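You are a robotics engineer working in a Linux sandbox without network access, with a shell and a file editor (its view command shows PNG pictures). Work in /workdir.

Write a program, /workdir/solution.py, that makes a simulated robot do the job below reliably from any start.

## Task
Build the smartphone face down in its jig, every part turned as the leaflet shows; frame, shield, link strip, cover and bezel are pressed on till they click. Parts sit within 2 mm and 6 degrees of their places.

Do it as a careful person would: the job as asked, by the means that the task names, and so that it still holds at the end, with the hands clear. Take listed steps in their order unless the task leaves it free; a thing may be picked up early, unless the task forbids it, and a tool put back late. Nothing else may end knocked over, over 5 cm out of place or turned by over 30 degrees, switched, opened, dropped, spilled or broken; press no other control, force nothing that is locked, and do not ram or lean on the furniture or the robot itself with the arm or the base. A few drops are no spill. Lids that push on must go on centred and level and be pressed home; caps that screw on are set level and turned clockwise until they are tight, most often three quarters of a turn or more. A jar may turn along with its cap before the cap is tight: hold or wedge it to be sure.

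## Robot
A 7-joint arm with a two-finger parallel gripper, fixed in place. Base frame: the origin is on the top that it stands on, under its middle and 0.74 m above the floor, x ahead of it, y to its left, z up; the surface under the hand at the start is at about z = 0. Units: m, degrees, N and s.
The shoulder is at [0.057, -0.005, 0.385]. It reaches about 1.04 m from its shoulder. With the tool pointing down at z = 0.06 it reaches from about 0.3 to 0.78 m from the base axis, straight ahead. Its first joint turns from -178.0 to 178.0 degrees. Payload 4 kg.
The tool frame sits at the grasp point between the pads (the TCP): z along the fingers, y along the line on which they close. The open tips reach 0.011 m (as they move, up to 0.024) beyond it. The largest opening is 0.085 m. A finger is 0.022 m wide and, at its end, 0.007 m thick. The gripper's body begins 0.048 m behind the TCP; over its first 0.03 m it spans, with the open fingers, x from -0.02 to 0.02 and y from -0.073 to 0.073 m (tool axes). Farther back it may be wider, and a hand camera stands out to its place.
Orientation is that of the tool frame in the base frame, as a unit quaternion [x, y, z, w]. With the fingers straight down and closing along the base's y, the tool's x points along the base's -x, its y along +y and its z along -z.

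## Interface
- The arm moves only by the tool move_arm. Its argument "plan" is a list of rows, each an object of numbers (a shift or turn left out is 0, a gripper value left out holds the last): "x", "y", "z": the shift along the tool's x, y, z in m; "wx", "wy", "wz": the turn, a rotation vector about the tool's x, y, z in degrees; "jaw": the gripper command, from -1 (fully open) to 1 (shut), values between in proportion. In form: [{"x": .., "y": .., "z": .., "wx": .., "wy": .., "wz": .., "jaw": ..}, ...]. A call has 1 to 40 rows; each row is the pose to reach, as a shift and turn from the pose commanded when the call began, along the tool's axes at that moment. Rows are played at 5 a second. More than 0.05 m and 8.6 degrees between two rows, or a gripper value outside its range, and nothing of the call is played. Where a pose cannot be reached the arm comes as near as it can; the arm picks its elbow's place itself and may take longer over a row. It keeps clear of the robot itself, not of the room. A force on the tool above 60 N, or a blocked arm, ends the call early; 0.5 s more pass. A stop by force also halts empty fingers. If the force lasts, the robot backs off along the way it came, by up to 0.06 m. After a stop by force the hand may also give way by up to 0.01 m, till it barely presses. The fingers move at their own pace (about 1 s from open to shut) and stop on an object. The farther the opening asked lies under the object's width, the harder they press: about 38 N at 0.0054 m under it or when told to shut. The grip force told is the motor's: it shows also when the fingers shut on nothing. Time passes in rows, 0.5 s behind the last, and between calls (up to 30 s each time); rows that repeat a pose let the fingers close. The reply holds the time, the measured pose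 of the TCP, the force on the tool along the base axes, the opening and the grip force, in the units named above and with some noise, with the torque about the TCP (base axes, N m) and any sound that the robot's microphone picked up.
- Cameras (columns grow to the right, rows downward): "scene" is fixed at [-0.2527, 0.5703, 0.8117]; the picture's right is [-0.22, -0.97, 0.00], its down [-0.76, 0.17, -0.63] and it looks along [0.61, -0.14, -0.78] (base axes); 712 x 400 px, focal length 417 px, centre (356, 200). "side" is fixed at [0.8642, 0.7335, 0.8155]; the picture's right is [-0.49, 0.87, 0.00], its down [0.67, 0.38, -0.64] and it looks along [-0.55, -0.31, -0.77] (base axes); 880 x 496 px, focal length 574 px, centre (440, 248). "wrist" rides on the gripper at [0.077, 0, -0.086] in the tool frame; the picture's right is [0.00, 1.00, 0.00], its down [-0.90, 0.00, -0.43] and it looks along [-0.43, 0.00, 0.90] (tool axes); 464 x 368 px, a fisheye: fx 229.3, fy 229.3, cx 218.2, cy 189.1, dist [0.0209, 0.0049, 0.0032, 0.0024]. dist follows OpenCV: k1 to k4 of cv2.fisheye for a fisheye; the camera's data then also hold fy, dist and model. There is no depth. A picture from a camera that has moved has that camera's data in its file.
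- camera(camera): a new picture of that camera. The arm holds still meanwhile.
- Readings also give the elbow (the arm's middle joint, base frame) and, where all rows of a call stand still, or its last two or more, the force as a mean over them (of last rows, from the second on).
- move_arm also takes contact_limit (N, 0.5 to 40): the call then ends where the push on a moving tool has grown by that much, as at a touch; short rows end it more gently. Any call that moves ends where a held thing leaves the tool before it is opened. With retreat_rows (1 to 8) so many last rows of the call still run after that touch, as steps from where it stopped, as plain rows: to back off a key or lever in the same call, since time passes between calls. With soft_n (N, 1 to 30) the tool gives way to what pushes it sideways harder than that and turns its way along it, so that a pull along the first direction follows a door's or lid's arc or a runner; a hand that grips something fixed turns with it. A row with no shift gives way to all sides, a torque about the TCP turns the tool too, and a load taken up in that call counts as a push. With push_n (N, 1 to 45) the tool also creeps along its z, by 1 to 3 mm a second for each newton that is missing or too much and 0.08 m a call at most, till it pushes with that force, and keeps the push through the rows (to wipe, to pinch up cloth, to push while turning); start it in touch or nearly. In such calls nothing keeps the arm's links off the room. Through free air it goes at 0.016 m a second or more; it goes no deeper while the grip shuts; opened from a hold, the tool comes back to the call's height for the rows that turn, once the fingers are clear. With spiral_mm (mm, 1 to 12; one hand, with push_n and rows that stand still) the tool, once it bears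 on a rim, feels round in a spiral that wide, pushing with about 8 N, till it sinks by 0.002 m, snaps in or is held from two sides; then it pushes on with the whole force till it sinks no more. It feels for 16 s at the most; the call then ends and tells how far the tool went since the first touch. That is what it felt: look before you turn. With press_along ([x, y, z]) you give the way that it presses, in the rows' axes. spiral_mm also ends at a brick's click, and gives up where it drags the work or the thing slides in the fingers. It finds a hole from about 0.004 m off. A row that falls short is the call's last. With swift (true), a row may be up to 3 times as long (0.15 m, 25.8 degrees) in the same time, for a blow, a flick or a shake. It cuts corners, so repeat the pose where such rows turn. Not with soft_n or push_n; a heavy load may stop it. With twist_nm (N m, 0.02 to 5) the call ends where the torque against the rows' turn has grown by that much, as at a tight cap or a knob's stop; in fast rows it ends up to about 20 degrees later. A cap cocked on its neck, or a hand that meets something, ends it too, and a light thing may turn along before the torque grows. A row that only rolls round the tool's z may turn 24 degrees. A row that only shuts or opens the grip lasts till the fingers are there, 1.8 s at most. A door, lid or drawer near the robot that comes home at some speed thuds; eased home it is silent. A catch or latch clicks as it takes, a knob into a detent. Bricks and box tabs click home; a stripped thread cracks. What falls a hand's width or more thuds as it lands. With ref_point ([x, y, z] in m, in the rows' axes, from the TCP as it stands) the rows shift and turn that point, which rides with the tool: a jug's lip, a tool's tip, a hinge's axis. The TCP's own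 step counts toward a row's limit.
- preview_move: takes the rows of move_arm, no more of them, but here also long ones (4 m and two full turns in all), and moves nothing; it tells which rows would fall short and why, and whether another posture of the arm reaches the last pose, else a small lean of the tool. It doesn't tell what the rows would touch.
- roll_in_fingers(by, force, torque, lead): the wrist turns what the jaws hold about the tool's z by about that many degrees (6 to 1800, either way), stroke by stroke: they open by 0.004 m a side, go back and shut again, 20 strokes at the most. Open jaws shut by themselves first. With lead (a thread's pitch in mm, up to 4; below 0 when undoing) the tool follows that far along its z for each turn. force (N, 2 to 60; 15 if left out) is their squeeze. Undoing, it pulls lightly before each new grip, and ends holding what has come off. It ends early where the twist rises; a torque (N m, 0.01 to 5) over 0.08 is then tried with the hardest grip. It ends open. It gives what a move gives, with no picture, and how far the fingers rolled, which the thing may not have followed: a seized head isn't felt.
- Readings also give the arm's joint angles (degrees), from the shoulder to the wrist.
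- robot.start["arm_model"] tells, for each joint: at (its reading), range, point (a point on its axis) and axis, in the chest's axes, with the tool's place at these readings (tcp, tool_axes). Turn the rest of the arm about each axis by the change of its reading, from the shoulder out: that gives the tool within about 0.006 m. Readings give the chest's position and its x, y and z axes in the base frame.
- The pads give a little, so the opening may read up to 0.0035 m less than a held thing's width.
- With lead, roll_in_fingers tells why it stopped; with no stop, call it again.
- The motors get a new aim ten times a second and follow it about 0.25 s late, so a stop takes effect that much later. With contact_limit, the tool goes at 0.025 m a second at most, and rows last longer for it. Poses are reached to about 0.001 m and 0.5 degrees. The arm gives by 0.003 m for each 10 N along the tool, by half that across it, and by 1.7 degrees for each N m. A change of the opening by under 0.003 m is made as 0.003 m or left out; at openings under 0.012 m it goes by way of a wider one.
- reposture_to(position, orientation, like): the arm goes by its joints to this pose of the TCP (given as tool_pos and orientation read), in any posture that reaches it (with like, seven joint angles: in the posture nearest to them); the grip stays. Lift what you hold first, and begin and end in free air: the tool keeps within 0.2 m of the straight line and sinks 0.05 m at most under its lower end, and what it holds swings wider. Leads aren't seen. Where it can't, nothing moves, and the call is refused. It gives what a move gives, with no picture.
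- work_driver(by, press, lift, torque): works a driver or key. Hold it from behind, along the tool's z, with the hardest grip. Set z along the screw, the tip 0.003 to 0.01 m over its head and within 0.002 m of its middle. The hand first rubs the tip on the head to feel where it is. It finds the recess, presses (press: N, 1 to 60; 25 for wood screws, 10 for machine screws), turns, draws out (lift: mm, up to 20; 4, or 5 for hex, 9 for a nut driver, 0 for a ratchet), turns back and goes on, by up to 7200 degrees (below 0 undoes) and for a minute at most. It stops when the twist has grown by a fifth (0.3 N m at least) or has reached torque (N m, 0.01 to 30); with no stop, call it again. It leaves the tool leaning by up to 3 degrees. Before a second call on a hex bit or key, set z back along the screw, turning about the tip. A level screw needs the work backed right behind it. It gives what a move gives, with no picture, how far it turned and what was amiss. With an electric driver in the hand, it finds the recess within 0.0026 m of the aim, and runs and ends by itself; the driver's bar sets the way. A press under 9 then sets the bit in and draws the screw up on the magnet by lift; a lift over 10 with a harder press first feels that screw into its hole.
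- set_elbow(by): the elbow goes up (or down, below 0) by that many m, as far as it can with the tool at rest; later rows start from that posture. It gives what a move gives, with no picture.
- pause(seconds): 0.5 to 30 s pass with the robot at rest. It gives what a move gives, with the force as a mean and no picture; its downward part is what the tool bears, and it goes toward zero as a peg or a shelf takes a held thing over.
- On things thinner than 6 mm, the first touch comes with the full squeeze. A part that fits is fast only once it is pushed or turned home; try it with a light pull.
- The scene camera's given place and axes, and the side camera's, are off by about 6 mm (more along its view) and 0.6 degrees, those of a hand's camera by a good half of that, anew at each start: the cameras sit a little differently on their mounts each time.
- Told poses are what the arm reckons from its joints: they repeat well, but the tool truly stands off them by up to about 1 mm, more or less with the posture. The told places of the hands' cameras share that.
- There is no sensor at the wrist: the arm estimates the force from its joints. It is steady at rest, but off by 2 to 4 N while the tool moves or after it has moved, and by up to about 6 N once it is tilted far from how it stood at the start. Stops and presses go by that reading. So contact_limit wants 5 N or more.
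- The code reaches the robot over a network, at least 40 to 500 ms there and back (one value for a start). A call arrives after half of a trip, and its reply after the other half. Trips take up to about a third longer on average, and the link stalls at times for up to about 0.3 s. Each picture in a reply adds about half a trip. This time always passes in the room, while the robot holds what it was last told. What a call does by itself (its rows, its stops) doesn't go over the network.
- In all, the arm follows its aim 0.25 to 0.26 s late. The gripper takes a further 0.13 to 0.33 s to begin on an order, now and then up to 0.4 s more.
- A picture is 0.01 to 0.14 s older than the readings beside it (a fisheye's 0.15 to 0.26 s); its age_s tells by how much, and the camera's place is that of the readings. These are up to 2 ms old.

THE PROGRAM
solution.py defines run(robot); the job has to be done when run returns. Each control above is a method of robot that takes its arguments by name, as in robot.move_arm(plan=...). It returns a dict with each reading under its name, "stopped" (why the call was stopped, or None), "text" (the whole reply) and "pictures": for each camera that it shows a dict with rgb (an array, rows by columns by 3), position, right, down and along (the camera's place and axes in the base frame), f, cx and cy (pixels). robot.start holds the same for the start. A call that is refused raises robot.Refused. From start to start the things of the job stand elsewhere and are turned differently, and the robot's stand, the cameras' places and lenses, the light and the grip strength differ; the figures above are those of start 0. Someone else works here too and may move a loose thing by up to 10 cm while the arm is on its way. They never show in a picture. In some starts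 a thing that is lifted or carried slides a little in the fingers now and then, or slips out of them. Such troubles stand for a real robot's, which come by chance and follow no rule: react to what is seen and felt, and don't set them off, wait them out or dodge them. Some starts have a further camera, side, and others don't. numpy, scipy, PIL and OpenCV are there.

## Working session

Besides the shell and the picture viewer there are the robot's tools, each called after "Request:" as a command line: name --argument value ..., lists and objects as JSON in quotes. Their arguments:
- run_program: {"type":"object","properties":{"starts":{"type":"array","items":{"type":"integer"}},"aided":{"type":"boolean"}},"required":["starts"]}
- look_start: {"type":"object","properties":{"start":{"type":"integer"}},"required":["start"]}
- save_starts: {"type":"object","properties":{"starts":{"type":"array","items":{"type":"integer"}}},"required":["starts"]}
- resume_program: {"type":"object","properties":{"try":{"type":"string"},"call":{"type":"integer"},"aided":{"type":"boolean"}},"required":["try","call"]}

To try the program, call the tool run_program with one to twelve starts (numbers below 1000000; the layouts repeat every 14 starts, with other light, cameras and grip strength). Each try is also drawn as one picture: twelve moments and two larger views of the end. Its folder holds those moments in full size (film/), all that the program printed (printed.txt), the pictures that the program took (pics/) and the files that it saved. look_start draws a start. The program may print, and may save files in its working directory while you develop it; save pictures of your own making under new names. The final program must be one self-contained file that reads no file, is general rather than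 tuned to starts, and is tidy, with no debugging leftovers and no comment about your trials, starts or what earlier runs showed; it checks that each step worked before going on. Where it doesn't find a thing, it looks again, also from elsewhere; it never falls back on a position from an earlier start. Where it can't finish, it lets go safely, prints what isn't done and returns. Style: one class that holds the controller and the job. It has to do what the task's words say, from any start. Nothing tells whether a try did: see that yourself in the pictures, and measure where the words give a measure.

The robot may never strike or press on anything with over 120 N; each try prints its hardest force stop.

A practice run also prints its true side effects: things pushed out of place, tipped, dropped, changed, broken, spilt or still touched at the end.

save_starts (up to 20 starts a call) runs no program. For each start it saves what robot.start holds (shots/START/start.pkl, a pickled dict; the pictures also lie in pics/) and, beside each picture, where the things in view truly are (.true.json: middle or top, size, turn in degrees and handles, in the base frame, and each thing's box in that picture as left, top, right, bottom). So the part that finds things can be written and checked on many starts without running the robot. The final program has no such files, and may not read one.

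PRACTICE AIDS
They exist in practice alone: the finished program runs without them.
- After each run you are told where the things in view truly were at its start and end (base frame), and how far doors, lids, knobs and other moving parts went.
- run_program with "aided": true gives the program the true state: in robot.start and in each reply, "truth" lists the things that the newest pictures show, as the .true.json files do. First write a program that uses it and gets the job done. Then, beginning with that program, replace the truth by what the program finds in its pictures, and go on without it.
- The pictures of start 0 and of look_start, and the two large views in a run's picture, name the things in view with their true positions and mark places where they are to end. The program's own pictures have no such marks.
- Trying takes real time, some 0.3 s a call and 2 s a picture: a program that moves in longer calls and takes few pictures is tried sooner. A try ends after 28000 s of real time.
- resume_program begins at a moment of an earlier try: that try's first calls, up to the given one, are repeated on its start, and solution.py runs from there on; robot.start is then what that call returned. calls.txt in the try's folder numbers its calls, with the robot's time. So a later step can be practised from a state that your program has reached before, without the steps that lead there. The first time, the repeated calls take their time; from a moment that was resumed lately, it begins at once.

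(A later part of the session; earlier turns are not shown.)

```bash
cd /workdir; cat src/30_arm.py src/40_find.py
```

```text
    # ------------------------------------------------------------------ the arm's reach

    def forward(self, joints):
        """The tool's pose at these joint angles, and a point and the axis of each joint."""
        pose, points, axes = np.eye(4), [], []
        for (point, axis, zero), angle in zip(self.chain, joints):
            points.append(self.apply(pose, point))
            axes.append(pose[:3, :3] @ axis)
            step = self.pose(turn=axis * (angle - zero))
            step[:3, 3] = point - step[:3, :3] @ point
            pose = pose @ step
        return pose @ self.chain_end, np.array(points), np.array(axes)

    def wrist_of(self, tool):
        """Where the wrist's middle is, seen from the shoulder."""
        return tool[:3, 3] - .3095 * tool[:3, 2] - self.shoulder

    def postures(self, tool):
        """Joint angles with the elbow up that reach a pose clear of their stops and of the leaflet, best first."""
        wrist = self.wrist_of(tool)
        if not .247 < np.linalg.norm(wrist) < .729:
            return
        bearing, free = np.arctan2(wrist[1], wrist[0]), [0, 1, 3, 4, 5, 6]
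        for swivel in np.array([0, -.3, .3, -.6, -.9]) * (1 if bearing > 0 else -1):
            joints = np.array([bearing, .6, swivel, 1.6, 0, .9, self.yaw_of(tool @ FACE_DOWN) - bearing + np.pi])
            for _ in range(40):
                pose, points, axes = self.forward(joints)
                error = np.r_[tool[:3, 3] - pose[:3, 3], .3 * cv2.Rodrigues(tool[:3, :3] @ pose[:3, :3].T)[0].ravel()]
                if np.linalg.norm(error) < 1e-4:
                    joints = (joints + np.pi) % (2 * np.pi) - np.pi
                    inside = (joints > self.limits[:, 0] + 3 * DEG) & (joints < self.limits[:, 1] - 3 * DEG)
                    if inside.all() and self.leaflet_gap(joints) > .025:
                        yield joints
                    break
                jacobian = np.c_[np.cross(axes, pose[:3, 3] - points), .3 * axes].T[:, free]
                step = jacobian.T @ np.linalg.solve(jacobian @ jacobian.T + 1e-5 * np.eye(6), error)
                joints[free] += step * min(1, .4 / abs(step).max())
                joints[3] = max(joints[3], .05)

    def reaches(self, tool):
        return next(self.postures(tool), None) is not None

    def leaflet_gap(self, joints):
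        """How far the forearm, the hand and its camera stay from the leaflet."""
        if self.leaflet is None:
            return 1.0
        tool, points, _ = self.forward(joints)
        wrist = self.wrist_of(tool) + self.shoulder
        balls = np.r_[np.linspace(points[3], wrist, 5), np.linspace(wrist, self.apply(tool, np.array([0, 0, -.02])), 6),
                      [self.apply(tool, CAMERA)]]
        beyond = abs(self.apply(np.linalg.inv(self.leaflet), balls)) - LEAFLET
        return (np.linalg.norm(np.maximum(beyond, 0), axis=1) - np.r_[[.05] * 5, [.06] * 6, .03]).min()

    def hand_points(self, width):
        """The corners of the hand and of its camera, along the tool's axes."""
        _, middles, halves = self.hand_boxes(None, width)
        corners = np.array(list(itertools.product((-1, 1), repeat=3)))
        return np.r_[(middles[:, None] + halves[:, None] * corners).reshape(-1, 3), CAMERA + .022 * corners]

    def lowest(self, tool):
        """The height of the lowest point of the hand and of what it holds."""
        points = self.hand_points(self.width)
        if self.held:
            corners = np.array(list(itertools.product((-.5, .5), (-.5, .5), (0, 1)))) * self.models[self.held]['size']
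            points = np.r_[points, self.apply(self.grip, corners)]
        return self.apply(tool, points)[:, 2].min()

    def lifted(self, tool):
        """The pose, raised as far as it takes to pass over all that lies on the table."""
        return self.shifted(tool, (0, 0, max(0, CRUISE - self.lowest(tool))))

    # ------------------------------------------------------------------ moving

    def note(self, reply):
        self.tool = self.pose(reply['tool_pos'], Rotation.from_quat(reply['orientation']).as_rotvec())
        self.joints = np.radians(reply['joint angles'])
        self.width, self.force = reply['width'], np.array(reply.get('mean force', reply['force']))
        self.reply = reply
        if self.held:
            self.poses[self.held] = self.tool @ self.grip

    def command(self, control, **arguments):
        """Uses one of the robot's controls and keeps the readings that come back."""
        try:
            self.note(getattr(self.robot, control)(**arguments))
        except self.robot.Refused as refusal:
            raise OutOfReach(f'{control} was refused: {refusal}') from None
        self.snaps += self.reply['text'].count('snap')
        if self.reply['stopped']:
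            self.aim = self.tool
        if self.held and ('left the tool' in (self.reply['stopped'] or '') or self.reply['gripper_force'] < 1.5):
            name, self.held = self.held, None
            raise Trouble(f'the {name} slipped out of the fingers')

    def follow(self, poses, **options):
        """Moves the tool through poses, one for each row, and keeps track of the pose that the arm is aiming at."""
        rows = [dict(zip(('x', 'y', 'z', 'wx', 'wy', 'wz'), np.r_[shift, turn / DEG].tolist()))
                for shift, turn in (self.gap(self.aim, pose) for pose in poses)]
        self.command('move_arm', plan=rows, **options)
        if not self.reply['stopped']:
            self.aim = poses[-1]
            if np.linalg.norm(self.gap(self.tool, self.aim)[0]) > .008 + .0006 * np.linalg.norm(self.force):
                self.aim = self.tool

    def glide(self, target, step=.025, rest=0, **options):
        """Moves the tool in a straight line, by a step for each row, and lets it rest there for some rows."""
        shift, turn = self.gap(self.aim, target)
        count = min(40 - rest, int(max(np.linalg.norm(shift) / step, np.linalg.norm(turn) / (7 * DEG))) + 1)
        shares = np.minimum(np.arange(1, count + rest + 1) / count, 1)
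        self.follow([self.aim @ self.pose(shift * share, turn * share) for share in shares], **options)

    def settle(self, target, tolerance=.3 * MM, tries=3):
        """Corrects the aim till the readings agree with the target."""
        for _ in range(tries):
            shift, turn = self.gap(self.tool, target)
            if np.linalg.norm(shift) < tolerance and np.linalg.norm(turn) < .4 * DEG:
                return
            self.glide(self.aim @ self.pose(.8 * shift, .8 * turn), rest=3)

    def swing(self, target, splits=3):
        """Goes to a pose by the joints, in several hops where one would sag or graze the leaflet."""
        for goal in self.postures(target):
            path = np.linspace(self.joints, goal, 9)[1:-1]
            sags = min(self.lowest(self.forward(joints)[0]) for joints in path) < CRUISE - 4 * MM
            grazes = min(self.leaflet_gap(joints) for joints in path) < .015
            middle = self.lifted(self.forward(path[3])[0])
            if grazes:
                middle = self.shifted(middle, .08 * self.leaflet[:3, 2])
            if splits and (sags or grazes) and self.reaches(middle):
                self.swing(middle, splits - 1)
                return self.swing(target, splits - 1)
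            try:
                self.command('reposture_to', position=target[:3, 3].tolist(), like=np.degrees(goal).tolist(),
                             orientation=Rotation.from_matrix(target[:3, :3]).as_quat().tolist())
            except OutOfReach:
                continue
            if self.reply['stopped'] or np.linalg.norm(self.gap(self.tool, target)[0]) > 5 * MM:
                self.aim = self.tool
                raise Trouble(f'the arm did not arrive: {self.reply["stopped"]}')
            self.aim = target
            return
        raise OutOfReach('the arm finds no way there')

    def travel(self, target):
        """Goes straight up to cruising height and then across to that height over a pose."""
        if self.lowest(self.tool) < CRUISE - 3 * MM:
            self.glide(self.lifted(self.aim), step=.012)
        self.swing(self.lifted(target))

    def open_to(self, width):
        self.command('move_arm', plan=[{'jaw': float(np.clip(1 - width / .0425, -1, 1))}])

    # ------------------------------------------------------------------ looking

    def picture(self):
        """A picture from the hand camera, taken once the arm has come to rest."""
        self.command('pause', seconds=.5)
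        picture = self.robot.camera(camera='wrist')['pictures']['wrist']
        return self.view_of(picture, self.hand_boxes(self.tool, self.width))

    def outward(self, point):
        """The axis to turn about so that fingers over a point lean away from the arm's base."""
        way = (point - self.shoulder)[:2]
        return np.array([way[1], -way[0], 0]) / np.linalg.norm(way)

    def spin_of(self, tool):
        """Roughly the last joint's angle at a pose."""
        wrist = self.wrist_of(tool)
        return (self.yaw_of(tool @ FACE_DOWN) - np.arctan2(wrist[1], wrist[0])) % (2 * np.pi) - np.pi

    def look_at(self, point, distance, side=0, spin=None):
        """Takes a picture of a point, from some degrees to one side, with the last joint near an angle."""
        spin = self.joints[6] if spin is None else spin
        sight = CAMERA + distance * self.pose(turn=(side * DEG, 0, 0))[:3, :3] @ SIGHT
        options = []
        for yaw, lean in itertools.product(range(0, 360, 10), (0, 12, 24, 36, 48, -12, -24)):
            tool = self.pose(turn=self.outward(point) * lean * DEG) @ self.pose(turn=(0, 0, yaw * DEG)) @ FACE_DOWN
            tool = self.lifted(self.shifted(tool, point - self.apply(tool, sight)))
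            eye = self.apply(tool, CAMERA) - point
            slant = max(0, np.arccos(eye[2] / np.linalg.norm(eye)) - 28 * DEG)
            options.append((abs(lean) * DEG + 1.5 * slant + .2 * abs(self.spin_of(tool) - spin), tool))
        for _, tool in sorted(options, key=lambda option: option[0]):
            with contextlib.suppress(OutOfReach):
                self.travel(tool)
                return dict(self.picture(), middle=point)
        raise OutOfReach('no place to look from')

    # ------------------------------------------------------------------ getting to know the bench

    def find_jig(self):
        """Finds the jig from afar and confirms it from above."""
        self.glide(self.shifted(self.tool, (0, 0, max(0, .38 - self.tool[2, 3]))))
        for bearing in (None, -50, 0, 50):
            if bearing is not None:
                self.swing(self.pose(self.shoulder + .4 * self.pose(turn=(0, 0, bearing * DEG))[:3, 0]) @ FACE_DOWN)
            found = [guess for view in self.fixed_views() + [self.picture()]
                     for guess in self.candidates('jig', view, (.35, 0), .6, PAD[2], 2)]
            for _, guess in sorted(found, key=lambda guess: -guess[0])[:2]:
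                with contextlib.suppress(OutOfReach):
                    view = self.look_at(guess[:3, 3], .47)
                    pose, share = self.sight_jig(view, guess)
                    if share > .4 and self.colour_score('jig', pose, [view]) > .35:
                        return pose
        raise Trouble('the jig is nowhere to be seen')

    def sight_jig(self, view, guess):
        pose = self.candidates('jig', view, guess[:3, 3], .13, PAD[2], 1)[0][1]
        return self.fit('jig', pose, [view], (20, 20, 10, 2, 2, 10), (10, 8, 6, 4, 3, 2))

    def calibrate(self, jig):
        """Learns from the jig how the hand camera truly sits and how it shows colours."""
        views, sightings = [], []
        first = 2.3 if self.joints[6] > 0 else -2.3
        for distance, side, share in ((.25, 0, 1), (.14, 15, 1), (.14, -15, .33), (.25, 0, -.33), (.14, 15, -.33), (.14, -15, -1)):
            views.append(self.look_at(self.apply(jig, PAD), distance, side, first * share))
            jig = self.level(self.sight_jig(views[-1], jig)[0])
            sightings.append(jig[:3, 3].copy())
        rows = [np.c_[np.eye(3), -self.eye_of(view)[:3, :3]] for view in views] + [np.eye(6)[2], .05 * np.eye(6)[3:]]
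        solution = np.linalg.lstsq(np.vstack(rows), np.concatenate(sightings + [np.zeros(4)]), rcond=None)[0]
        jig[:3, 3], self.mount = solution[:3], self.mount @ self.pose(solution[3:])
        jig, _ = self.fit('jig', jig, views, (5, 5, 1, .3, .3, 3), (6, 5, 4, 3, 2), calibrate=True)
        jig[2, 3] = self.feel_height(self.apply(jig, PAD)) - PAD[2]
        jig, share = self.fit('jig', self.level(jig), views, (5, 5, .005, .3, .3, 3), (5, 4, 3, 2, 2), calibrate=True)
        if share < .55:
            raise Trouble('the views of the jig do not agree')
        margin = np.stack(np.meshgrid((-.042, .042), np.linspace(-.06, .06, 30), .0135), -1).reshape(-1, 3)
        slate = np.median(np.vstack([self.colours_at(view, self.apply(jig, margin)) for view in views]), 0)
        self.balance = self.balance * np.float32(COLOURS['slate'][0] / slate * np.sqrt(slate.mean() / 85))
        label = np.stack(np.meshgrid(np.linspace(-.03, .03, 40), np.linspace(-.079, -.071, 8), .0135), -1).reshape(-1, 3)
        self.poses['jig'] = max((self.level(jig) @ self.pose(turn=(0, 0, turn)) for turn in (0, np.pi)), key=lambda end: sum(
            self.colours_at(view, self.apply(end, label)).mean(1).std() for view in views[::3]))
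        self.table = jig[2, 3]

    def colours_at(self, view, points):
        return self.sample(view, self.project(view, points)[0][None])[0]

    def feel_height(self, point):
        """The height at which the shut fingers touch a surface that is seen at a point."""
        self.open_to(0)
        tool = self.pose(point + (0, 0, self.tip_reach(0)), (0, 0, self.yaw_of(self.tool @ FACE_DOWN))) @ FACE_DOWN
        self.travel(tool)
        self.glide(self.shifted(tool, (0, 0, .008)), step=.008)
        self.glide(self.shifted(tool, (0, 0, -.012)), step=.6 * MM, contact_limit=6)
        touched = self.reply['stopped']
        height = self.tool[2, 3] - self.tip_reach(0)
        self.glide(self.lifted(self.tool), step=.012)
        self.open_to(.085)
        if not touched:
            raise Trouble('the fingers felt nothing where the jig was seen')
        return height

    def fixed_views(self):
        """New pictures from the cameras that stand in the room."""
        return [self.view_of(self.robot.camera(camera=name)['pictures'][name]) for name in self.cameras]

    def survey(self, rows=(-.04,)):
        """Looks over the bench on both sides of the jig."""
        self.overview = []
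        for y, x in itertools.product(rows, (0, -.22, -.44, .22, .44)):
            with contextlib.suppress(OutOfReach):
                self.overview.append(self.look_at(self.apply(self.poses['jig'], np.array([x, y, .01])), .27))

    def overview_of(self, pose, radius=.24):
        return [view for view in self.overview if np.linalg.norm((view['middle'] - pose[:3, 3])[:2]) < radius]

    def find_leaflet(self):
        """Finds the leaflet, which leans back behind the jig, by its pale face and the table round its foot."""
        lean = self.pose(turn=(62 * DEG, 0, 0)) @ self.pose((0, LEAFLET[1], 0))
        face = self.apply(lean, np.stack(np.meshgrid(np.linspace(-.2, .2, 15), (-.14, -.125, -.08), 0), -1).reshape(-1, 3))
        ground = np.array([(x, y, 0) for x in np.linspace(-.2, .2, 15) for y in (-.008, -.02)]
                          + [(a * x, y, 0) for a in (-1, 1) for x in (.22, .235) for y in (0, .01, .02)])
        options = np.array([self.poses['jig'] @ self.pose((x, y, 0), (0, 0, yaw * DEG)) for x, y, yaw in itertools.product(
            np.arange(-.12, .121, .015), np.arange(.11, .3, .01), range(-27, 28, 3))])
        points = np.einsum('nij,pj->npi', options[:, :3, :3], np.r_[face, ground]) + options[:, None, :3, 3]
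        score = 0
        for view in self.fixed_views() + self.overview:
            pixels, seen = self.project(view, points)
            rgb = self.sample(view, pixels)
            paleness = self.likeness(rgb, 'white') - self.likeness(rgb, 'table')
            score = score + (seen * paleness) @ np.r_[np.ones(len(face)), -np.ones(len(ground))]
        self.leaflet = options[np.argmax(score)] @ lean

    def find_trays(self):
        """Finds the two blue trays. The small one is known by the parts on its stands."""
        found = sorted((guess for view in self.overview for guess in self.candidates(
            'large tray', view, view['middle'], .12, .008, 1)), key=lambda guess: -guess[0])
        first = found[0][1]
        second = next((pose for _, pose in found if np.linalg.norm(pose[:3, 3] - first[:3, 3]) > .25), first)
        options = []
        for places in ((first, second), (second, first)):
            for name, pose in zip(('small tray', 'large tray'), places):
                pose[2, 3] = self.table
                self.poses[name], _ = self.fit(name, self.turned_like(name, pose, self.poses['jig']), self.overview_of(pose, .3),
                                               (15, 15, .01, .01, .01, 10), (14, 12, 9, 6, 4, 3, 2))
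            stocked = sum(self.colour_score(name, self.stand_of(name), self.overview_of(self.stand_of(name))) for name in STANDS)
            options.append((stocked, dict(self.poses)))
        self.poses = max(options, key=lambda option: option[0])[1]

    # ------------------------------------------------------------------ finding parts

    def bodies(self, *without):
        """The things that may hide others."""
        return [self.boxes_of(name, pose) for name, pose in self.poses.items() if name not in without and 'tray' not in name]

    def top_of(self, name, pose):
        return self.apply(pose, np.array([0, 0, self.models[name]['points'][:, 2].mean()]))

    def turned_like(self, name, pose, reference):
        """Of the turns in which a thing looks the same, the one nearest to a reference."""
        step = 2 * np.pi / SYMMETRY.get(name, 1)
        return pose @ self.pose(turn=(0, 0, step * round((self.yaw_of(reference) - self.yaw_of(pose)) / step)))

    def headroom(self, points, *without):
        """How far points lie above the table and above the things on it, each along its own up."""
        room = points[:, 2] - self.table
        for name, pose in self.poses.items():
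            if name not in without:
                local = (points - pose[:3, 3]) @ pose[:3, :3]
                over = (abs(local[:, :2]) < self.models[name]['size'][:2] / 2).all(1)
                if over.any():
                    plates = self.top_plate(self.models[name], local[over, :2])
                    tops = np.append(self.models[name]['shape'][:, 5], -1)[plates]
                    room[over] = np.minimum(room[over], local[over, 2] - tops)
        return room

    def stand_of(self, name):
        return self.poses['small tray'] @ self.pose(np.r_[STANDS[name][:2], 11] * MM)

    def rating(self, name, pose, share, views):
        """How well a pose is borne out. What shows within the outline of a larger part may be print on it."""
        inside = any((abs(self.gap(self.poses[other], pose)[0][:2]) < self.models[other]['size'][:2] / 2).all()
                     for other in STEPS if other in self.poses and other != name)
        small = self.models[name]['size'][:2].max() < .1
        return share * self.colour_score(name, pose, views, self.bodies(name)) * (.4 if inside and small else 1)

    def guesses(self, name):
        """The poses in which the overview may show a part, best first."""
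        found = sorted((guess for view in self.overview for guess in self.candidates(
            name, view, view['middle'], .16, self.table + .015, 2)), key=lambda guess: -guess[0])
        tries = [(pose, (8, 8, 5, 8, 8, 10), 0) for _, pose in found[:6]]
        if name in STANDS:
            tries.insert(0, (self.stand_of(name), (4, 4, .2, .2, .2, 2), .5))
        rated = []
        for pose, spread, bonus in tries:
            if all(np.linalg.norm(pose[:2, 3] - other[:2, 3]) > .008 for _, other in rated):
                views = self.overview_of(pose)
                pose, share = self.fit(name, pose, views, spread, bodies=self.bodies(name) if name == 'cover' else ())
                rated.append(((self.rating(name, pose, share, views) + .1 * bonus) * (1 + bonus), pose))
        return [pose for _, pose in sorted(rated, key=lambda guess: -guess[0])]

    def take_stock(self):
        """Notes where the overview shows each loose part."""
        for name in sorted(set(STEPS) - set(self.done), key=lambda name: (name == 'cover', -self.models[name]['size'].prod())):
            self.poses[name] = self.turned_like(name, self.guesses(name)[0], self.poses['jig'])

    def refine(self, name, starts, views):
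        """The best fit to close views from some starting poses: (rating, pose). Lying flat is the likelier way."""
        bodies = [self.boxes_of(other, pose) for other, pose in self.poses.items()
                  if other != name and (other in self.done or other in STEPS and name == 'cover')]
        if name == 'shield':
            starts = list(starts) + [pose @ self.pose(turn=(0, 0, np.pi / 2)) for pose in starts]
        rated = []
        for start in starts:
            pose, share = self.fit(name, start, views, (8, 8, 8, 20, 20, 12), (10, 8, 6, 4, 3, 2, 2), bodies)
            rated.append((share * self.colour_score(name, pose, views, bodies), pose))
            if self.tilt_of(pose) < 9 * DEG:
                pose, share = self.fit(name, self.level(pose), views, (2, 2, 2, .05, .05, 3), (3, 2, 2), bodies)
                rated.append((1.05 * share * self.colour_score(name, pose, views, bodies), pose))
        rating, pose = max(rated, key=lambda entry: entry[0])
        return rating, self.turned_like(name, pose, self.poses['jig'])

    def inspect(self, name, guess, spin=None):
        """Looks closely at a place from two sides: (rating, pose, views)."""
        size = self.models[name]['size']
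        point, distance = self.top_of(name, guess), .135 + .2 * max(0, size[:2].max() - .03)
        views = [self.look_at(point, distance, side, spin) for side in (-17, 17)]
        starts = [pose for _, pose in self.candidates(name, views[0], point, .02, point[2], 1)] + [guess]
        return (*self.refine(name, starts, views), views)

    def locate(self, name):
        """Finds a loose part precisely, looking farther afield where it is not at its last known place."""
        plan = self.plan_grip(name, self.seat_of(name))
        rating, self.poses[name], views = self.inspect(name, self.poses[name], plan and self.spin_of(self.poses[name] @ plan['hold']))
        self.log('RATING', name, rating)
        return views
```

```bash
cd /workdir; cat src/50_plan.py src/60_job.py src/90_run.py; cat mk.py dev.py e_job.py
```

```text
    # ------------------------------------------------------------------ choosing a grip

    def seat_of(self, name):
        base, place = STEPS[name]
        return self.poses[base] @ self.pose(np.array(place) * MM)

    def finger_points(self, width, play):
        """Points on the finger tips all the way from holding a width to being play wider, and on the rest of the hand."""
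        across = np.arange(.3 * MM, 8 * MM + play / 2, 1.2 * MM)
        reach = self.tip_reach(width + 2 * np.clip(across - 7 * MM, 0, play / 2))
        tips = [(x, side * (width / 2 + y), z) for x in np.linspace(-.0117, .0117, 17) for side in (-1, 1)
                for y, z in zip(across, reach)]
        flanks = [(x, y, z - rise) for x, y, z in tips if abs(x) > .011 for rise in (.003, .007, .012)]
        return np.r_[tips, flanks, self.hand_points(width + play)[8:]]

    def hold_pose(self, width, turn, offset, pitch, roll):
        """The tool's pose on a part, with the lowest corner of its finger tips level with the part's underside."""
        pose = self.pose(turn=(0, 0, turn)) @ self.pose((offset, 0, 0)) @ FACE_DOWN @ self.pose(turn=(roll, 0, 0))
        pose = pose @ self.pose(turn=(0, pitch, 0)) @ self.pose((.009 * np.clip(pitch / .3, -1, 1), 0, -self.tip_reach(width)))
        corners = np.array([(x, y, self.tip_reach(width)) for x in (-.011, .011) for y in (-width / 2, width / 2)])
        return self.shifted(pose, (0, 0, -self.apply(pose, corners)[:, 2].min()))

    def plan_grip(self, name, seat, avoid=()):
        """The best way to take a part as it lies and to set it on a seat, or None."""
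        model, pose = self.models[name], self.poses[name]
        width, length, flank = model['shape'][0, 2], model['shape'][0, 3], FLANKS.get(name, MODELS[name][0][5]) * MM
        ways = []
        for turn in np.arange(4) * np.pi / 2:
            across, along = (length, width) if round(np.cos(turn)) else (width, length)
            if across < .061:
                span = max(6 * MM, .36 * along)
                for share, pitch, roll in itertools.product(np.linspace(-1, 1, 9), range(-50, 51, 10), (0, -4, 4, -9, 9, -15, 15)):
                    cost = share ** 2 * (1 + 10 * span) + abs(pitch) / 15 + abs(roll) / 3
                    ways.append((cost, across, turn, share * span, pitch * DEG, roll * DEG))
        best = dict(cost=np.inf)
        for cost, across, turn, offset, pitch, roll in sorted(ways):
            if cost >= best['cost']:
                break
            taking, setting = (self.hold_pose(across, turn, offset, pitch, lean) for lean in (roll, 0))
            if not all(.247 < np.linalg.norm(self.wrist_of(tool)) < .729 for tool in (pose @ taking, seat @ setting)):
                continue
            to_take = -self.headroom(self.apply(pose @ taking, self.finger_points(across, PLAY)), name).min()
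            to_set = -self.headroom(self.apply(seat @ setting, self.finger_points(across, RELEASE)), name).min()
            top = flank - BLUNT * np.cos(pitch) - across * abs(np.sin(roll))
            lift = max(to_take / pose[2, 2], min(to_set + .3 * MM, top - 1.2 * MM), top - 3 * MM)
            bite, drop = top - lift, max(0, to_set - lift)
            if bite < -.5 * MM or drop > 2.5 * MM:
                continue
            cost += 3 * max(0, 1.2 - bite / MM) + max(0, 2 - bite / MM) + drop / MM
            taking, setting = self.shifted(taking, (0, 0, lift)), self.shifted(setting, (0, 0, lift))
            cost += sum(60 * max(0, np.linalg.norm(self.wrist_of(tool)) - .7) for tool in (pose @ taking, seat @ setting))
            if cost < best['cost']:
                joints = [next(self.postures(tool), None) for end in (pose @ taking, seat @ setting) for tool in (end, self.lifted(end))]
                if all(posture is not None for posture in joints):
                    cost += sum(abs(posture[2]) + max(0, abs(posture[6]) - 2.8) for posture in joints) / 2
                    cost += .1 * (abs(joints[0][6] - self.joints[6]) + abs(joints[2][6] - joints[0][6]))
                    if cost < best['cost']:
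                        best = dict(cost=cost, hold=taking, width=across, bite=bite, drop=drop, way=(turn / DEG, offset / MM, pitch / DEG, roll / DEG, lift / MM))
        return best if 'hold' in best else None

    # ------------------------------------------------------------------ handling parts

    def take(self, name, plan, views):
        """Grips a part as planned and lifts it."""
        width = plan['width']
        self.open_to(width + PLAY)
        self.travel(self.poses[name] @ plan['hold'])
        view = self.picture()
        rating, pose = self.refine(name, [self.poses[name]], views + [view])
        self.poses[name] = pose
        tool = pose @ plan['hold']
        self.glide(self.shifted(tool, .008 * pose[:3, 2]), step=.012)
        self.glide(tool, step=2 * MM, rest=3, contact_limit=7)
        if not self.reply['stopped']:
            self.settle(tool, .5 * MM, 1)
        self.log('at grip', fmt(np.linalg.inv(tool) @ self.tool))
        self.open_to(width - np.clip(1.5 * plan['bite'], 2.5 * MM, 3.5 * MM))
        self.log('closed', fmt(np.linalg.inv(tool) @ self.tool), self.width, self.reply['gripper_force'], self.force)
        if abs(self.width - width) > 2 * MM or self.reply['gripper_force'] < 2.5:
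            raise Trouble(f'the fingers missed the {name}')
        self.held = name
        self.grip = self.squared(np.linalg.inv(self.tool) @ pose)
        self.log('   grip', fmt(self.grip))
        self.glide(self.shifted(self.aim, (0, 0, .008)), step=.003)
        self.glide(self.lifted(self.aim), step=.01)

    def squared(self, grip):
        """A part's pose in the hand once the pads have centred it and laid its sides flat against them."""
        middle = self.pose((0, 0, self.models[self.held]['shape'][0, 5] / 2))
        grip = grip @ middle
        axis = grip[:3, np.argmax(abs(grip[1, :2]))]
        grip[:3, :3] = self.pose(turn=np.cross(axis * np.sign(axis[1]), (0, 1, 0)))[:3, :3] @ grip[:3, :3]
        grip[1, 3] = 0
        return grip @ np.linalg.inv(middle)

    def track_held(self, view):
        """Corrects the held part's pose in the hand from a picture."""
        name = self.held
        crosswise = abs(self.grip[1, 0]) > .7
        spread = (.4, 3, .3, 3, .5, 1) if crosswise else (3, .4, .3, .5, 3, 1)
        pose, share = self.fit(name, self.poses[name], [view], spread, (5, 4, 3, 2, 2))
        self.grip = np.linalg.inv(self.tool) @ pose
        self.poses[name] = pose
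        self.log('   grip', fmt(self.grip), 'colour', self.colour_score(name, pose, [view]))
        return share

    def track_phone(self, views):
        """Corrects the poses of the jig and of what sits in it from new pictures."""
        stack = ['jig'] + self.done
        for name in stack:
            if name in ('jig', 'cover') or name in ('frame', 'main board') and 'cover' not in stack:
                spread = (3, 3, .4, .1, .1, 1) if name == 'jig' else (.5, .5, .2, .1, .1, .5)
                pose, share = self.fit(name, self.poses[name], views, spread, (4, 3, 2, 2) if name == 'jig' else (2, 2, 2), self.bodies(name))
                if share > .4:
                    moved = pose @ np.linalg.inv(self.poses[name])
                    for other in stack:
                        if self.rests_on(other, name):
                            self.poses[other] = moved @ self.poses[other]

    def rests_on(self, name, base):
        return name == base or name in STEPS and self.rests_on(STEPS[name][0], base)

    def rim_height(self, name, seat):
        """How high the walls that a part's outline has to pass stand above its seat."""
        half = self.models[name]['size'][:2] / 2
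        grid = np.stack(np.meshgrid(*[np.arange(-side - 2 * MM, side + 2.1 * MM, MM) for side in half], 0), -1).reshape(-1, 3)
        return -self.headroom(self.apply(seat, grid[(abs(grid[:, :2]) > half - 2.5 * MM).any(1)]), name).min()

    def rub(self, centre, radius):
        """Moves the tool once round a small level circle and back to its centre."""
        angles = np.linspace(0, 2.25 * np.pi, 10)
        self.follow([self.shifted(centre, (radius * np.cos(angle), radius * np.sin(angle), 0)) for angle in angles] + [centre] * 2)

    def set_in(self, name, plan):
        """Carries the held part to its seat, lowers it and lets go."""
        rim = self.rim_height(name, self.seat_of(name))
        for height in (None, rim + .002):
            tool = self.seat_of(name) @ np.linalg.inv(self.grip)
            if height is None:
                self.travel(tool)
            else:
                self.glide(self.shifted(tool, (0, 0, height)), step=.008)
            view = self.picture()
            self.track_held(view)
            self.track_phone([view])
        tool = self.seat_of(name) @ np.linalg.inv(self.grip)
        floor = tool[2, 3] + plan['drop']
        self.glide(self.shifted(tool, (0, 0, rim + .001)), rest=3)
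        self.settle(self.shifted(tool, (0, 0, rim + .001)), .5 * MM, 1)
        self.log('above', rim, fmt(np.linalg.inv(self.seat_of(name)) @ self.poses[name]))
        for radius in (1.1 * MM, 1.8 * MM, 2.5 * MM, None):
            self.glide(self.shifted(self.aim, (0, 0, floor - MM - self.aim[2, 3])), step=.7 * MM, rest=3, contact_limit=6)
            self.log('down', fmt(np.linalg.inv(self.seat_of(name)) @ self.poses[name]), self.force)
            if radius is None or self.tool[2, 3] < floor + min(1.3 * MM, (rim - plan['drop']) / 2):
                break
            self.rub(self.shifted(tool, (0, 0, self.tool[2, 3] - 1.2 * MM - tool[2, 3])), radius)
            self.log('rubbed', fmt(np.linalg.inv(self.seat_of(name)) @ self.poses[name]), self.force)
            self.glide(self.shifted(self.tool, (0, 0, -.5 * MM)))
        self.picture()
        self.held = None
        self.open_to(plan['width'] + RELEASE)
        self.glide(self.shifted(self.aim, (0, 0, .008)), step=.003)
        self.glide(self.lifted(self.aim), step=.012)

    def check(self, name):
        self.open_to(.085)
        seat = self.seat_of(name)
        views = [self.look_at(self.top_of(name, seat), .135, side) for side in (-17, 17)]
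        self.track_phone(views)
        seat = self.seat_of(name)
        self.poses[name], share = self.fit(name, seat, views, (2, 2, 2, 5, 5, 5), (4, 3, 2, 2), self.bodies(name, STEPS[name][0]))
        self.log('CHECK', name, fmt(np.linalg.inv(seat) @ self.poses[name]), share, self.colour_score(name, self.poses[name], views))

    def press(self, name, place=(0, 0), force=30):
        self.open_to(0)
        pose = self.poses[name]
        top = self.models[name]['shape'][self.top_plate(self.models[name], np.array([place]))[0], 5]
        point = self.apply(pose, np.r_[place, top]) + (0, 0, self.tip_reach(0))
        tools = [self.pose(point, (0, 0, self.yaw_of(pose) + turn)) @ FACE_DOWN for turn in np.arange(4) * np.pi / 2]
        tool = min((tool for tool in tools if self.reaches(tool)), key=lambda tool: np.linalg.norm(self.gap(self.tool, tool)[1]))
        self.travel(tool)
        self.glide(self.shifted(tool, (0, 0, .004)), step=.008)
        self.glide(self.shifted(tool, (0, 0, -.016)), step=.6 * MM, contact_limit=force)
        self.log('pressed', name, fmt(np.linalg.inv(tool) @ self.tool), self.force)
        self.glide(self.lifted(self.tool), step=.008)

    def install(self, name):
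        views = self.locate(name)
        plan = self.plan_grip(name, self.seat_of(name))
        self.log('PLAN', name, fmt(self.poses[name]), plan and {k: np.round(v, 4) for k, v in plan.items() if k != 'hold'})
        self.take(name, plan, views)
        self.set_in(name, plan)
        self.check(name)
        if name in CLICKING:
            self.press(name)
            self.check(name)
        self.done.append(name)

    def prepare(self):
        self.calibrate(self.find_jig())
        self.survey()
        self.find_leaflet()
        self.find_trays()
        self.take_stock()


def run(robot):
    PhoneBuilder(robot).build()
"""mk.py [exp.py [checkpoint.pkl]] : builds solution.py"""
import sys,glob,base64,zlib
s=''.join(open(f).read() for f in sorted(glob.glob('src/*.py')))
if len(sys.argv)>1:
    state=repr(base64.b64encode(zlib.compress(open(sys.argv[2],'rb').read())).decode()) if len(sys.argv)>2 else 'None'
    s+=open('dev.py').read()+f'\nSTATE={state}\n'+open(sys.argv[1]).read()
open('solution.py','w').write(s)
compile(s,'solution.py','exec')

import pickle, time, base64, zlib, traceback
def fmt(T): return f"{np.round(T[:3,3]*1e3,2).tolist()} {Rotation.from_matrix(T[:3,:3]).as_euler('ZYX',degrees=True).round(1).tolist()}"
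class Dev(PhoneBuilder):
    calls = 0
    npic = 0
    def log(self, *a):
        with open('log.txt', 'a') as f: print(f"[{self.calls} t{self.reply['t']}]", *a, file=f)
    def command(self, control, **k):
        try: super().command(control, **k)
        except OutOfReach as e: self.log('  refused', e, k.get('position'), np.round(k.get('like', 0))); raise
        self.calls += 1
        r = self.reply
        extra = [l for l in r['text'].split('\n') if l.split(':')[0] not in KNOWN]
        with open('trace.txt', 'a') as f:
            print(self.calls, r['t'], control, len(k.get('plan', ())), {a: b for a, b in k.items() if a not in ('plan', 'position', 'orientation', 'like')}, fmt(self.tool @ FACE_DOWN), 'w', r['width'], r['gripper_force'], 'F', self.force.tolist(), 'q', r['joint angles'], r['stopped'], extra, file=f)
        if r['stopped'] or extra: self.log('  !', control, r['stopped'], extra)
    def view_of(self, picture, hand=None):
        v = super().view_of(picture, hand); self.calls += 1; self.npic += 1
        v['id'] = self.calls
        pickle.dump(dict(picture=picture, tool=self.tool, width=self.width, hand=hand is not None, mount=self.mount, poses=dict(self.poses), held=self.held, grip=self.grip, done=list(self.done)), open(f'v{self.calls:04d}.pkl', 'wb'))
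        return v
    def fit(self, name, pose, views, spread, *a, **k):
        T, s = super().fit(name, pose, views, spread, *a, **k)
        if not getattr(self, 'quiet', 0): self.log('  fit', name, [v['id'] for v in views], spread, fmt(T), round(s, 2), ('mount ' + fmt(self.mount)) if k.get('calibrate') else '')
        return T, s
    def checkpoint(self, tag):
        st = {k: v for k, v in self.__dict__.items() if k not in ('robot', 'models', 'reply') and not callable(v)}
        pickle.dump(st, open(f'ck_{self.calls:04d}_{tag}.pkl'.replace(' ', '_'), 'wb'))
    @classmethod
    def make(cls, robot, state):
        if state is None: return cls(robot)
        self = cls.__new__(cls); self.robot = robot
        self.models = {name: self.build_model(plates) for name, plates in MODELS.items()}
        self.__dict__.update(pickle.loads(zlib.decompress(base64.b64decode(state))))
        if 'tool_pos' in robot.start: self.note(robot.start)
        if not hasattr(self, 'aim'): self.aim = self.tool
        return self
KNOWN = {'stops so far','t','tool_pos','orientation','force','mean force','moment','width','gripper_force','joint angles','elbow',"joints allow a turn about the tool's z of",'chest position','chest axes'}
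def tr(b,*keys):
    r=b.robot.camera(camera='wrist'); b.calls+=1
    T=r.get('truth') or []
    if isinstance(T,dict): T=T.get('things',T)
    for t in T:
        if any(k in t['name'] for k in keys): b.log('   TRUE',{k:v for k,v in t.items() if k not in('box','size')})
UPTO='bezel'
def run(robot):
    b=Dev.make(robot,STATE)
    try:
        if STATE is None:
            b.quiet=1; b.prepare(); b.quiet=0
            b.command('pause',seconds=.5); b.checkpoint('survey')
        for n in STEPS:
            if n not in b.done:
                b.log('=====',n); b.install(n); b.command('pause',seconds=.5); b.checkpoint(n)
            if n==UPTO: break
    except Exception: traceback.print_exc()
```

```bash
cd /workdir; ls start0/pics shots/0 shots/0/pics; python3 - <<'E'
import json
d=json.load(open('shots/0/pics/000_scene.true.json')) if __import__('os').path.exists('shots/0/pics/000_scene.true.json') else None
print(json.dumps(d,indent=0)[:6000])
E
ls tmp | head -80; ls runs
```

```text
shots/0:
pics
start.pkl

shots/0/pics:
000_scene.json
000_scene.png
000_scene.true.json
000_side.json
000_side.png
000_side.true.json
000_wrist.json
000_wrist.png
000_wrist.true.json

start0/pics:
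000_scene.json
000_scene.png
000_side.json
000_side.png
000_wrist.json
000_wrist.png
{
"time_s": 0.0,
"things": [
{
"name": "display panel",
"centre": [
0.196,
0.511,
0.007
],
"size": [
0.06,
0.126,
0.003
],
"yaw": -97.0,
"tilt": 10,
"foot_top_z": [
0.0,
0.015
],
"box": [
325,
241,
356,
296
]
},
{
"name": "black loudspeaker",
"centre": [
0.11,
0.375,
0.014
],
"size": [
0.015,
0.015,
0.006
],
"yaw": 180.0,
"tilt": 0,
"foot_top_z": [
0.011,
0.017
],
"box": [
407,
284,
416,
293
]
},
{
"name": "blue charging board",
"centre": [
0.056,
0.375,
0.013
],
"size": [
0.02,
0.015,
0.005
],
"yaw": 180.0,
"tilt": 0,
"foot_top_z": [
0.011,
0.016
],
"box": [
414,
307,
424,
318
]
},
{
"name": "vibration motor",
"centre": [
0.06,
0.437,
0.014
],
"size": [
0.013,
0.015,
0.006
],
"yaw": 180.0,
"tilt": 0,
"foot_top_z": [
0.011,
0.017
],
"box": [
384,
313,
394,
321
]
},
{
"name": "green main board",
"centre": [
0.105,
0.313,
0.014
],
"size": [
0.052,
0.026,
0.006
],
"yaw": 180.0,
"tilt": 0,
"foot_top_z": [
0.011,
0.017
],
"box": [
430,
273,
450,
298
]
},
{
"name": "white earpiece",
"centre": [
0.208,
0.437,
0.014
],
"size": [
0.021,
0.015,
0.006
],
"yaw": 180.0,
"tilt": 0,
"foot_top_z": [
0.011,
0.017
],
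"box": [
367,
250,
376,
260
]
},
{
"name": "gold camera",
"centre": [
0.158,
0.437,
0.014
],
"size": [
0.013,
0.015,
0.007
],
"yaw": 180.0,
"tilt": 0,
"foot_top_z": [
0.011,
0.018
],
"box": [
373,
271,
381,
279
]
},
{
"name": "silver camera",
"centre": [
0.11,
0.437,
0.015
],
"size": [
0.015,
0.015,
0.007
],
"yaw": 180.0,
"tilt": 0,
"foot_top_z": [
0.011,
0.018
],
"box": [
378,
291,
387,
299
]
},
{
"name": "flat phone battery",
"centre": [
0.395,
0.505,
0.002
],
"size": [
0.052,
0.055,
0.005
],
"yaw": -87.0,
"tilt": 0,
"foot_top_z": [
0.0,
0.005
],
"box": [
314,
189,
339,
211
]
},
{
"name": "phone frame",
"centre": [
0.586,
0.417,
0.014
],
"size": [
0.06,
0.126,
0.005
],
"yaw": 108.0,
"tilt": 2,
"foot_top_z": [
0.01,
0.019
],
"box": [
326,
123,
366,
158
]
},
{
"name": "copper shield",
"centre": [
0.032,
0.313,
0.012
],
"size": [
0.019,
0.02,
0.003
],
"yaw": 180.0,
"tilt": 0,
"foot_top_z": [
0.011,
0.014
],
"box": [
446,
312,
458,
323
]
},
{
"name": "orange link strip",
"centre": [
-0.008,
0.403,
0.012
],
"size": [
0.012,
0.074,
0.002
],
"yaw": 180.0,
"tilt": 0,
"foot_top_z": [
0.011,
0.013
],
"box": [
396,
339,
435,
354
]
},
{
"name": "teal phone cover",
"centre": [
0.668,
0.354,
0.009
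],
"size": [
0.06,
0.126,
0.011
],
"yaw": -176.0,
"tilt": 0,
"foot_top_z": [
0.004,
0.015
],
"box": [
338,
108,
384,
130
]
},
{
"name": "camera bezel",
"centre": [
0.18,
0.389,
0.013
],
"size": [
0.03,
0.014,
0.004
],
"yaw": 180.0,
"tilt": 0,
"foot_top_z": [
0.011,
0.015
],
"box": [
391,
255,
400,
269
]
},
{
"name": "smartphone leaflet",
"centre": [
0.384,
0.065,
0.133
],
"size": [
0.42,
0.193,
0.265
],
"yaw": -166.0,
"tilt": 0,
"foot_top_z": [
0.0,
0.265
],
"box": [
419,
39,
621,
243
]
},
{
"name": "blue parts tray",
"centre": [
0.576,
0.348,
0.006
],
"size": [
0.3,
0.19,
0.011
],
"yaw": -176.0,
"tilt": 0,
"foot_top_z": [
0.0,
0.011
],
"box": [
326,
101,
421,
187
]
}
]
}
P.pkl
a.png
b.png
fr.pkl
l1.png
l2.png
m0.png
m1.png
o1
o2
stock0.pkl
stock10.pkl
stock11.pkl
stock13.pkl
stock2.pkl
stock5.pkl
stock7.pkl
stock9.pkl
002_start13
003_start0
005_start0
006_start0
007_start0
008_start0
008_start10
008_start11
008_start13
008_start2
008_start5
008_start7
008_start9
009_start0
010_start0
011_start0
012_start7
013_start12
013_start26
014_start11
014_start12
014_start6
015_start11
015_start12
015_start6
015_start9
016_start6
017_start6
018_start6
019_start6
020_start6
021_start6
022_start12
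022_start20
022_start23
022_start26
022_start6
022_start9
023_start20
023_start23
023_start6
023_start9
```

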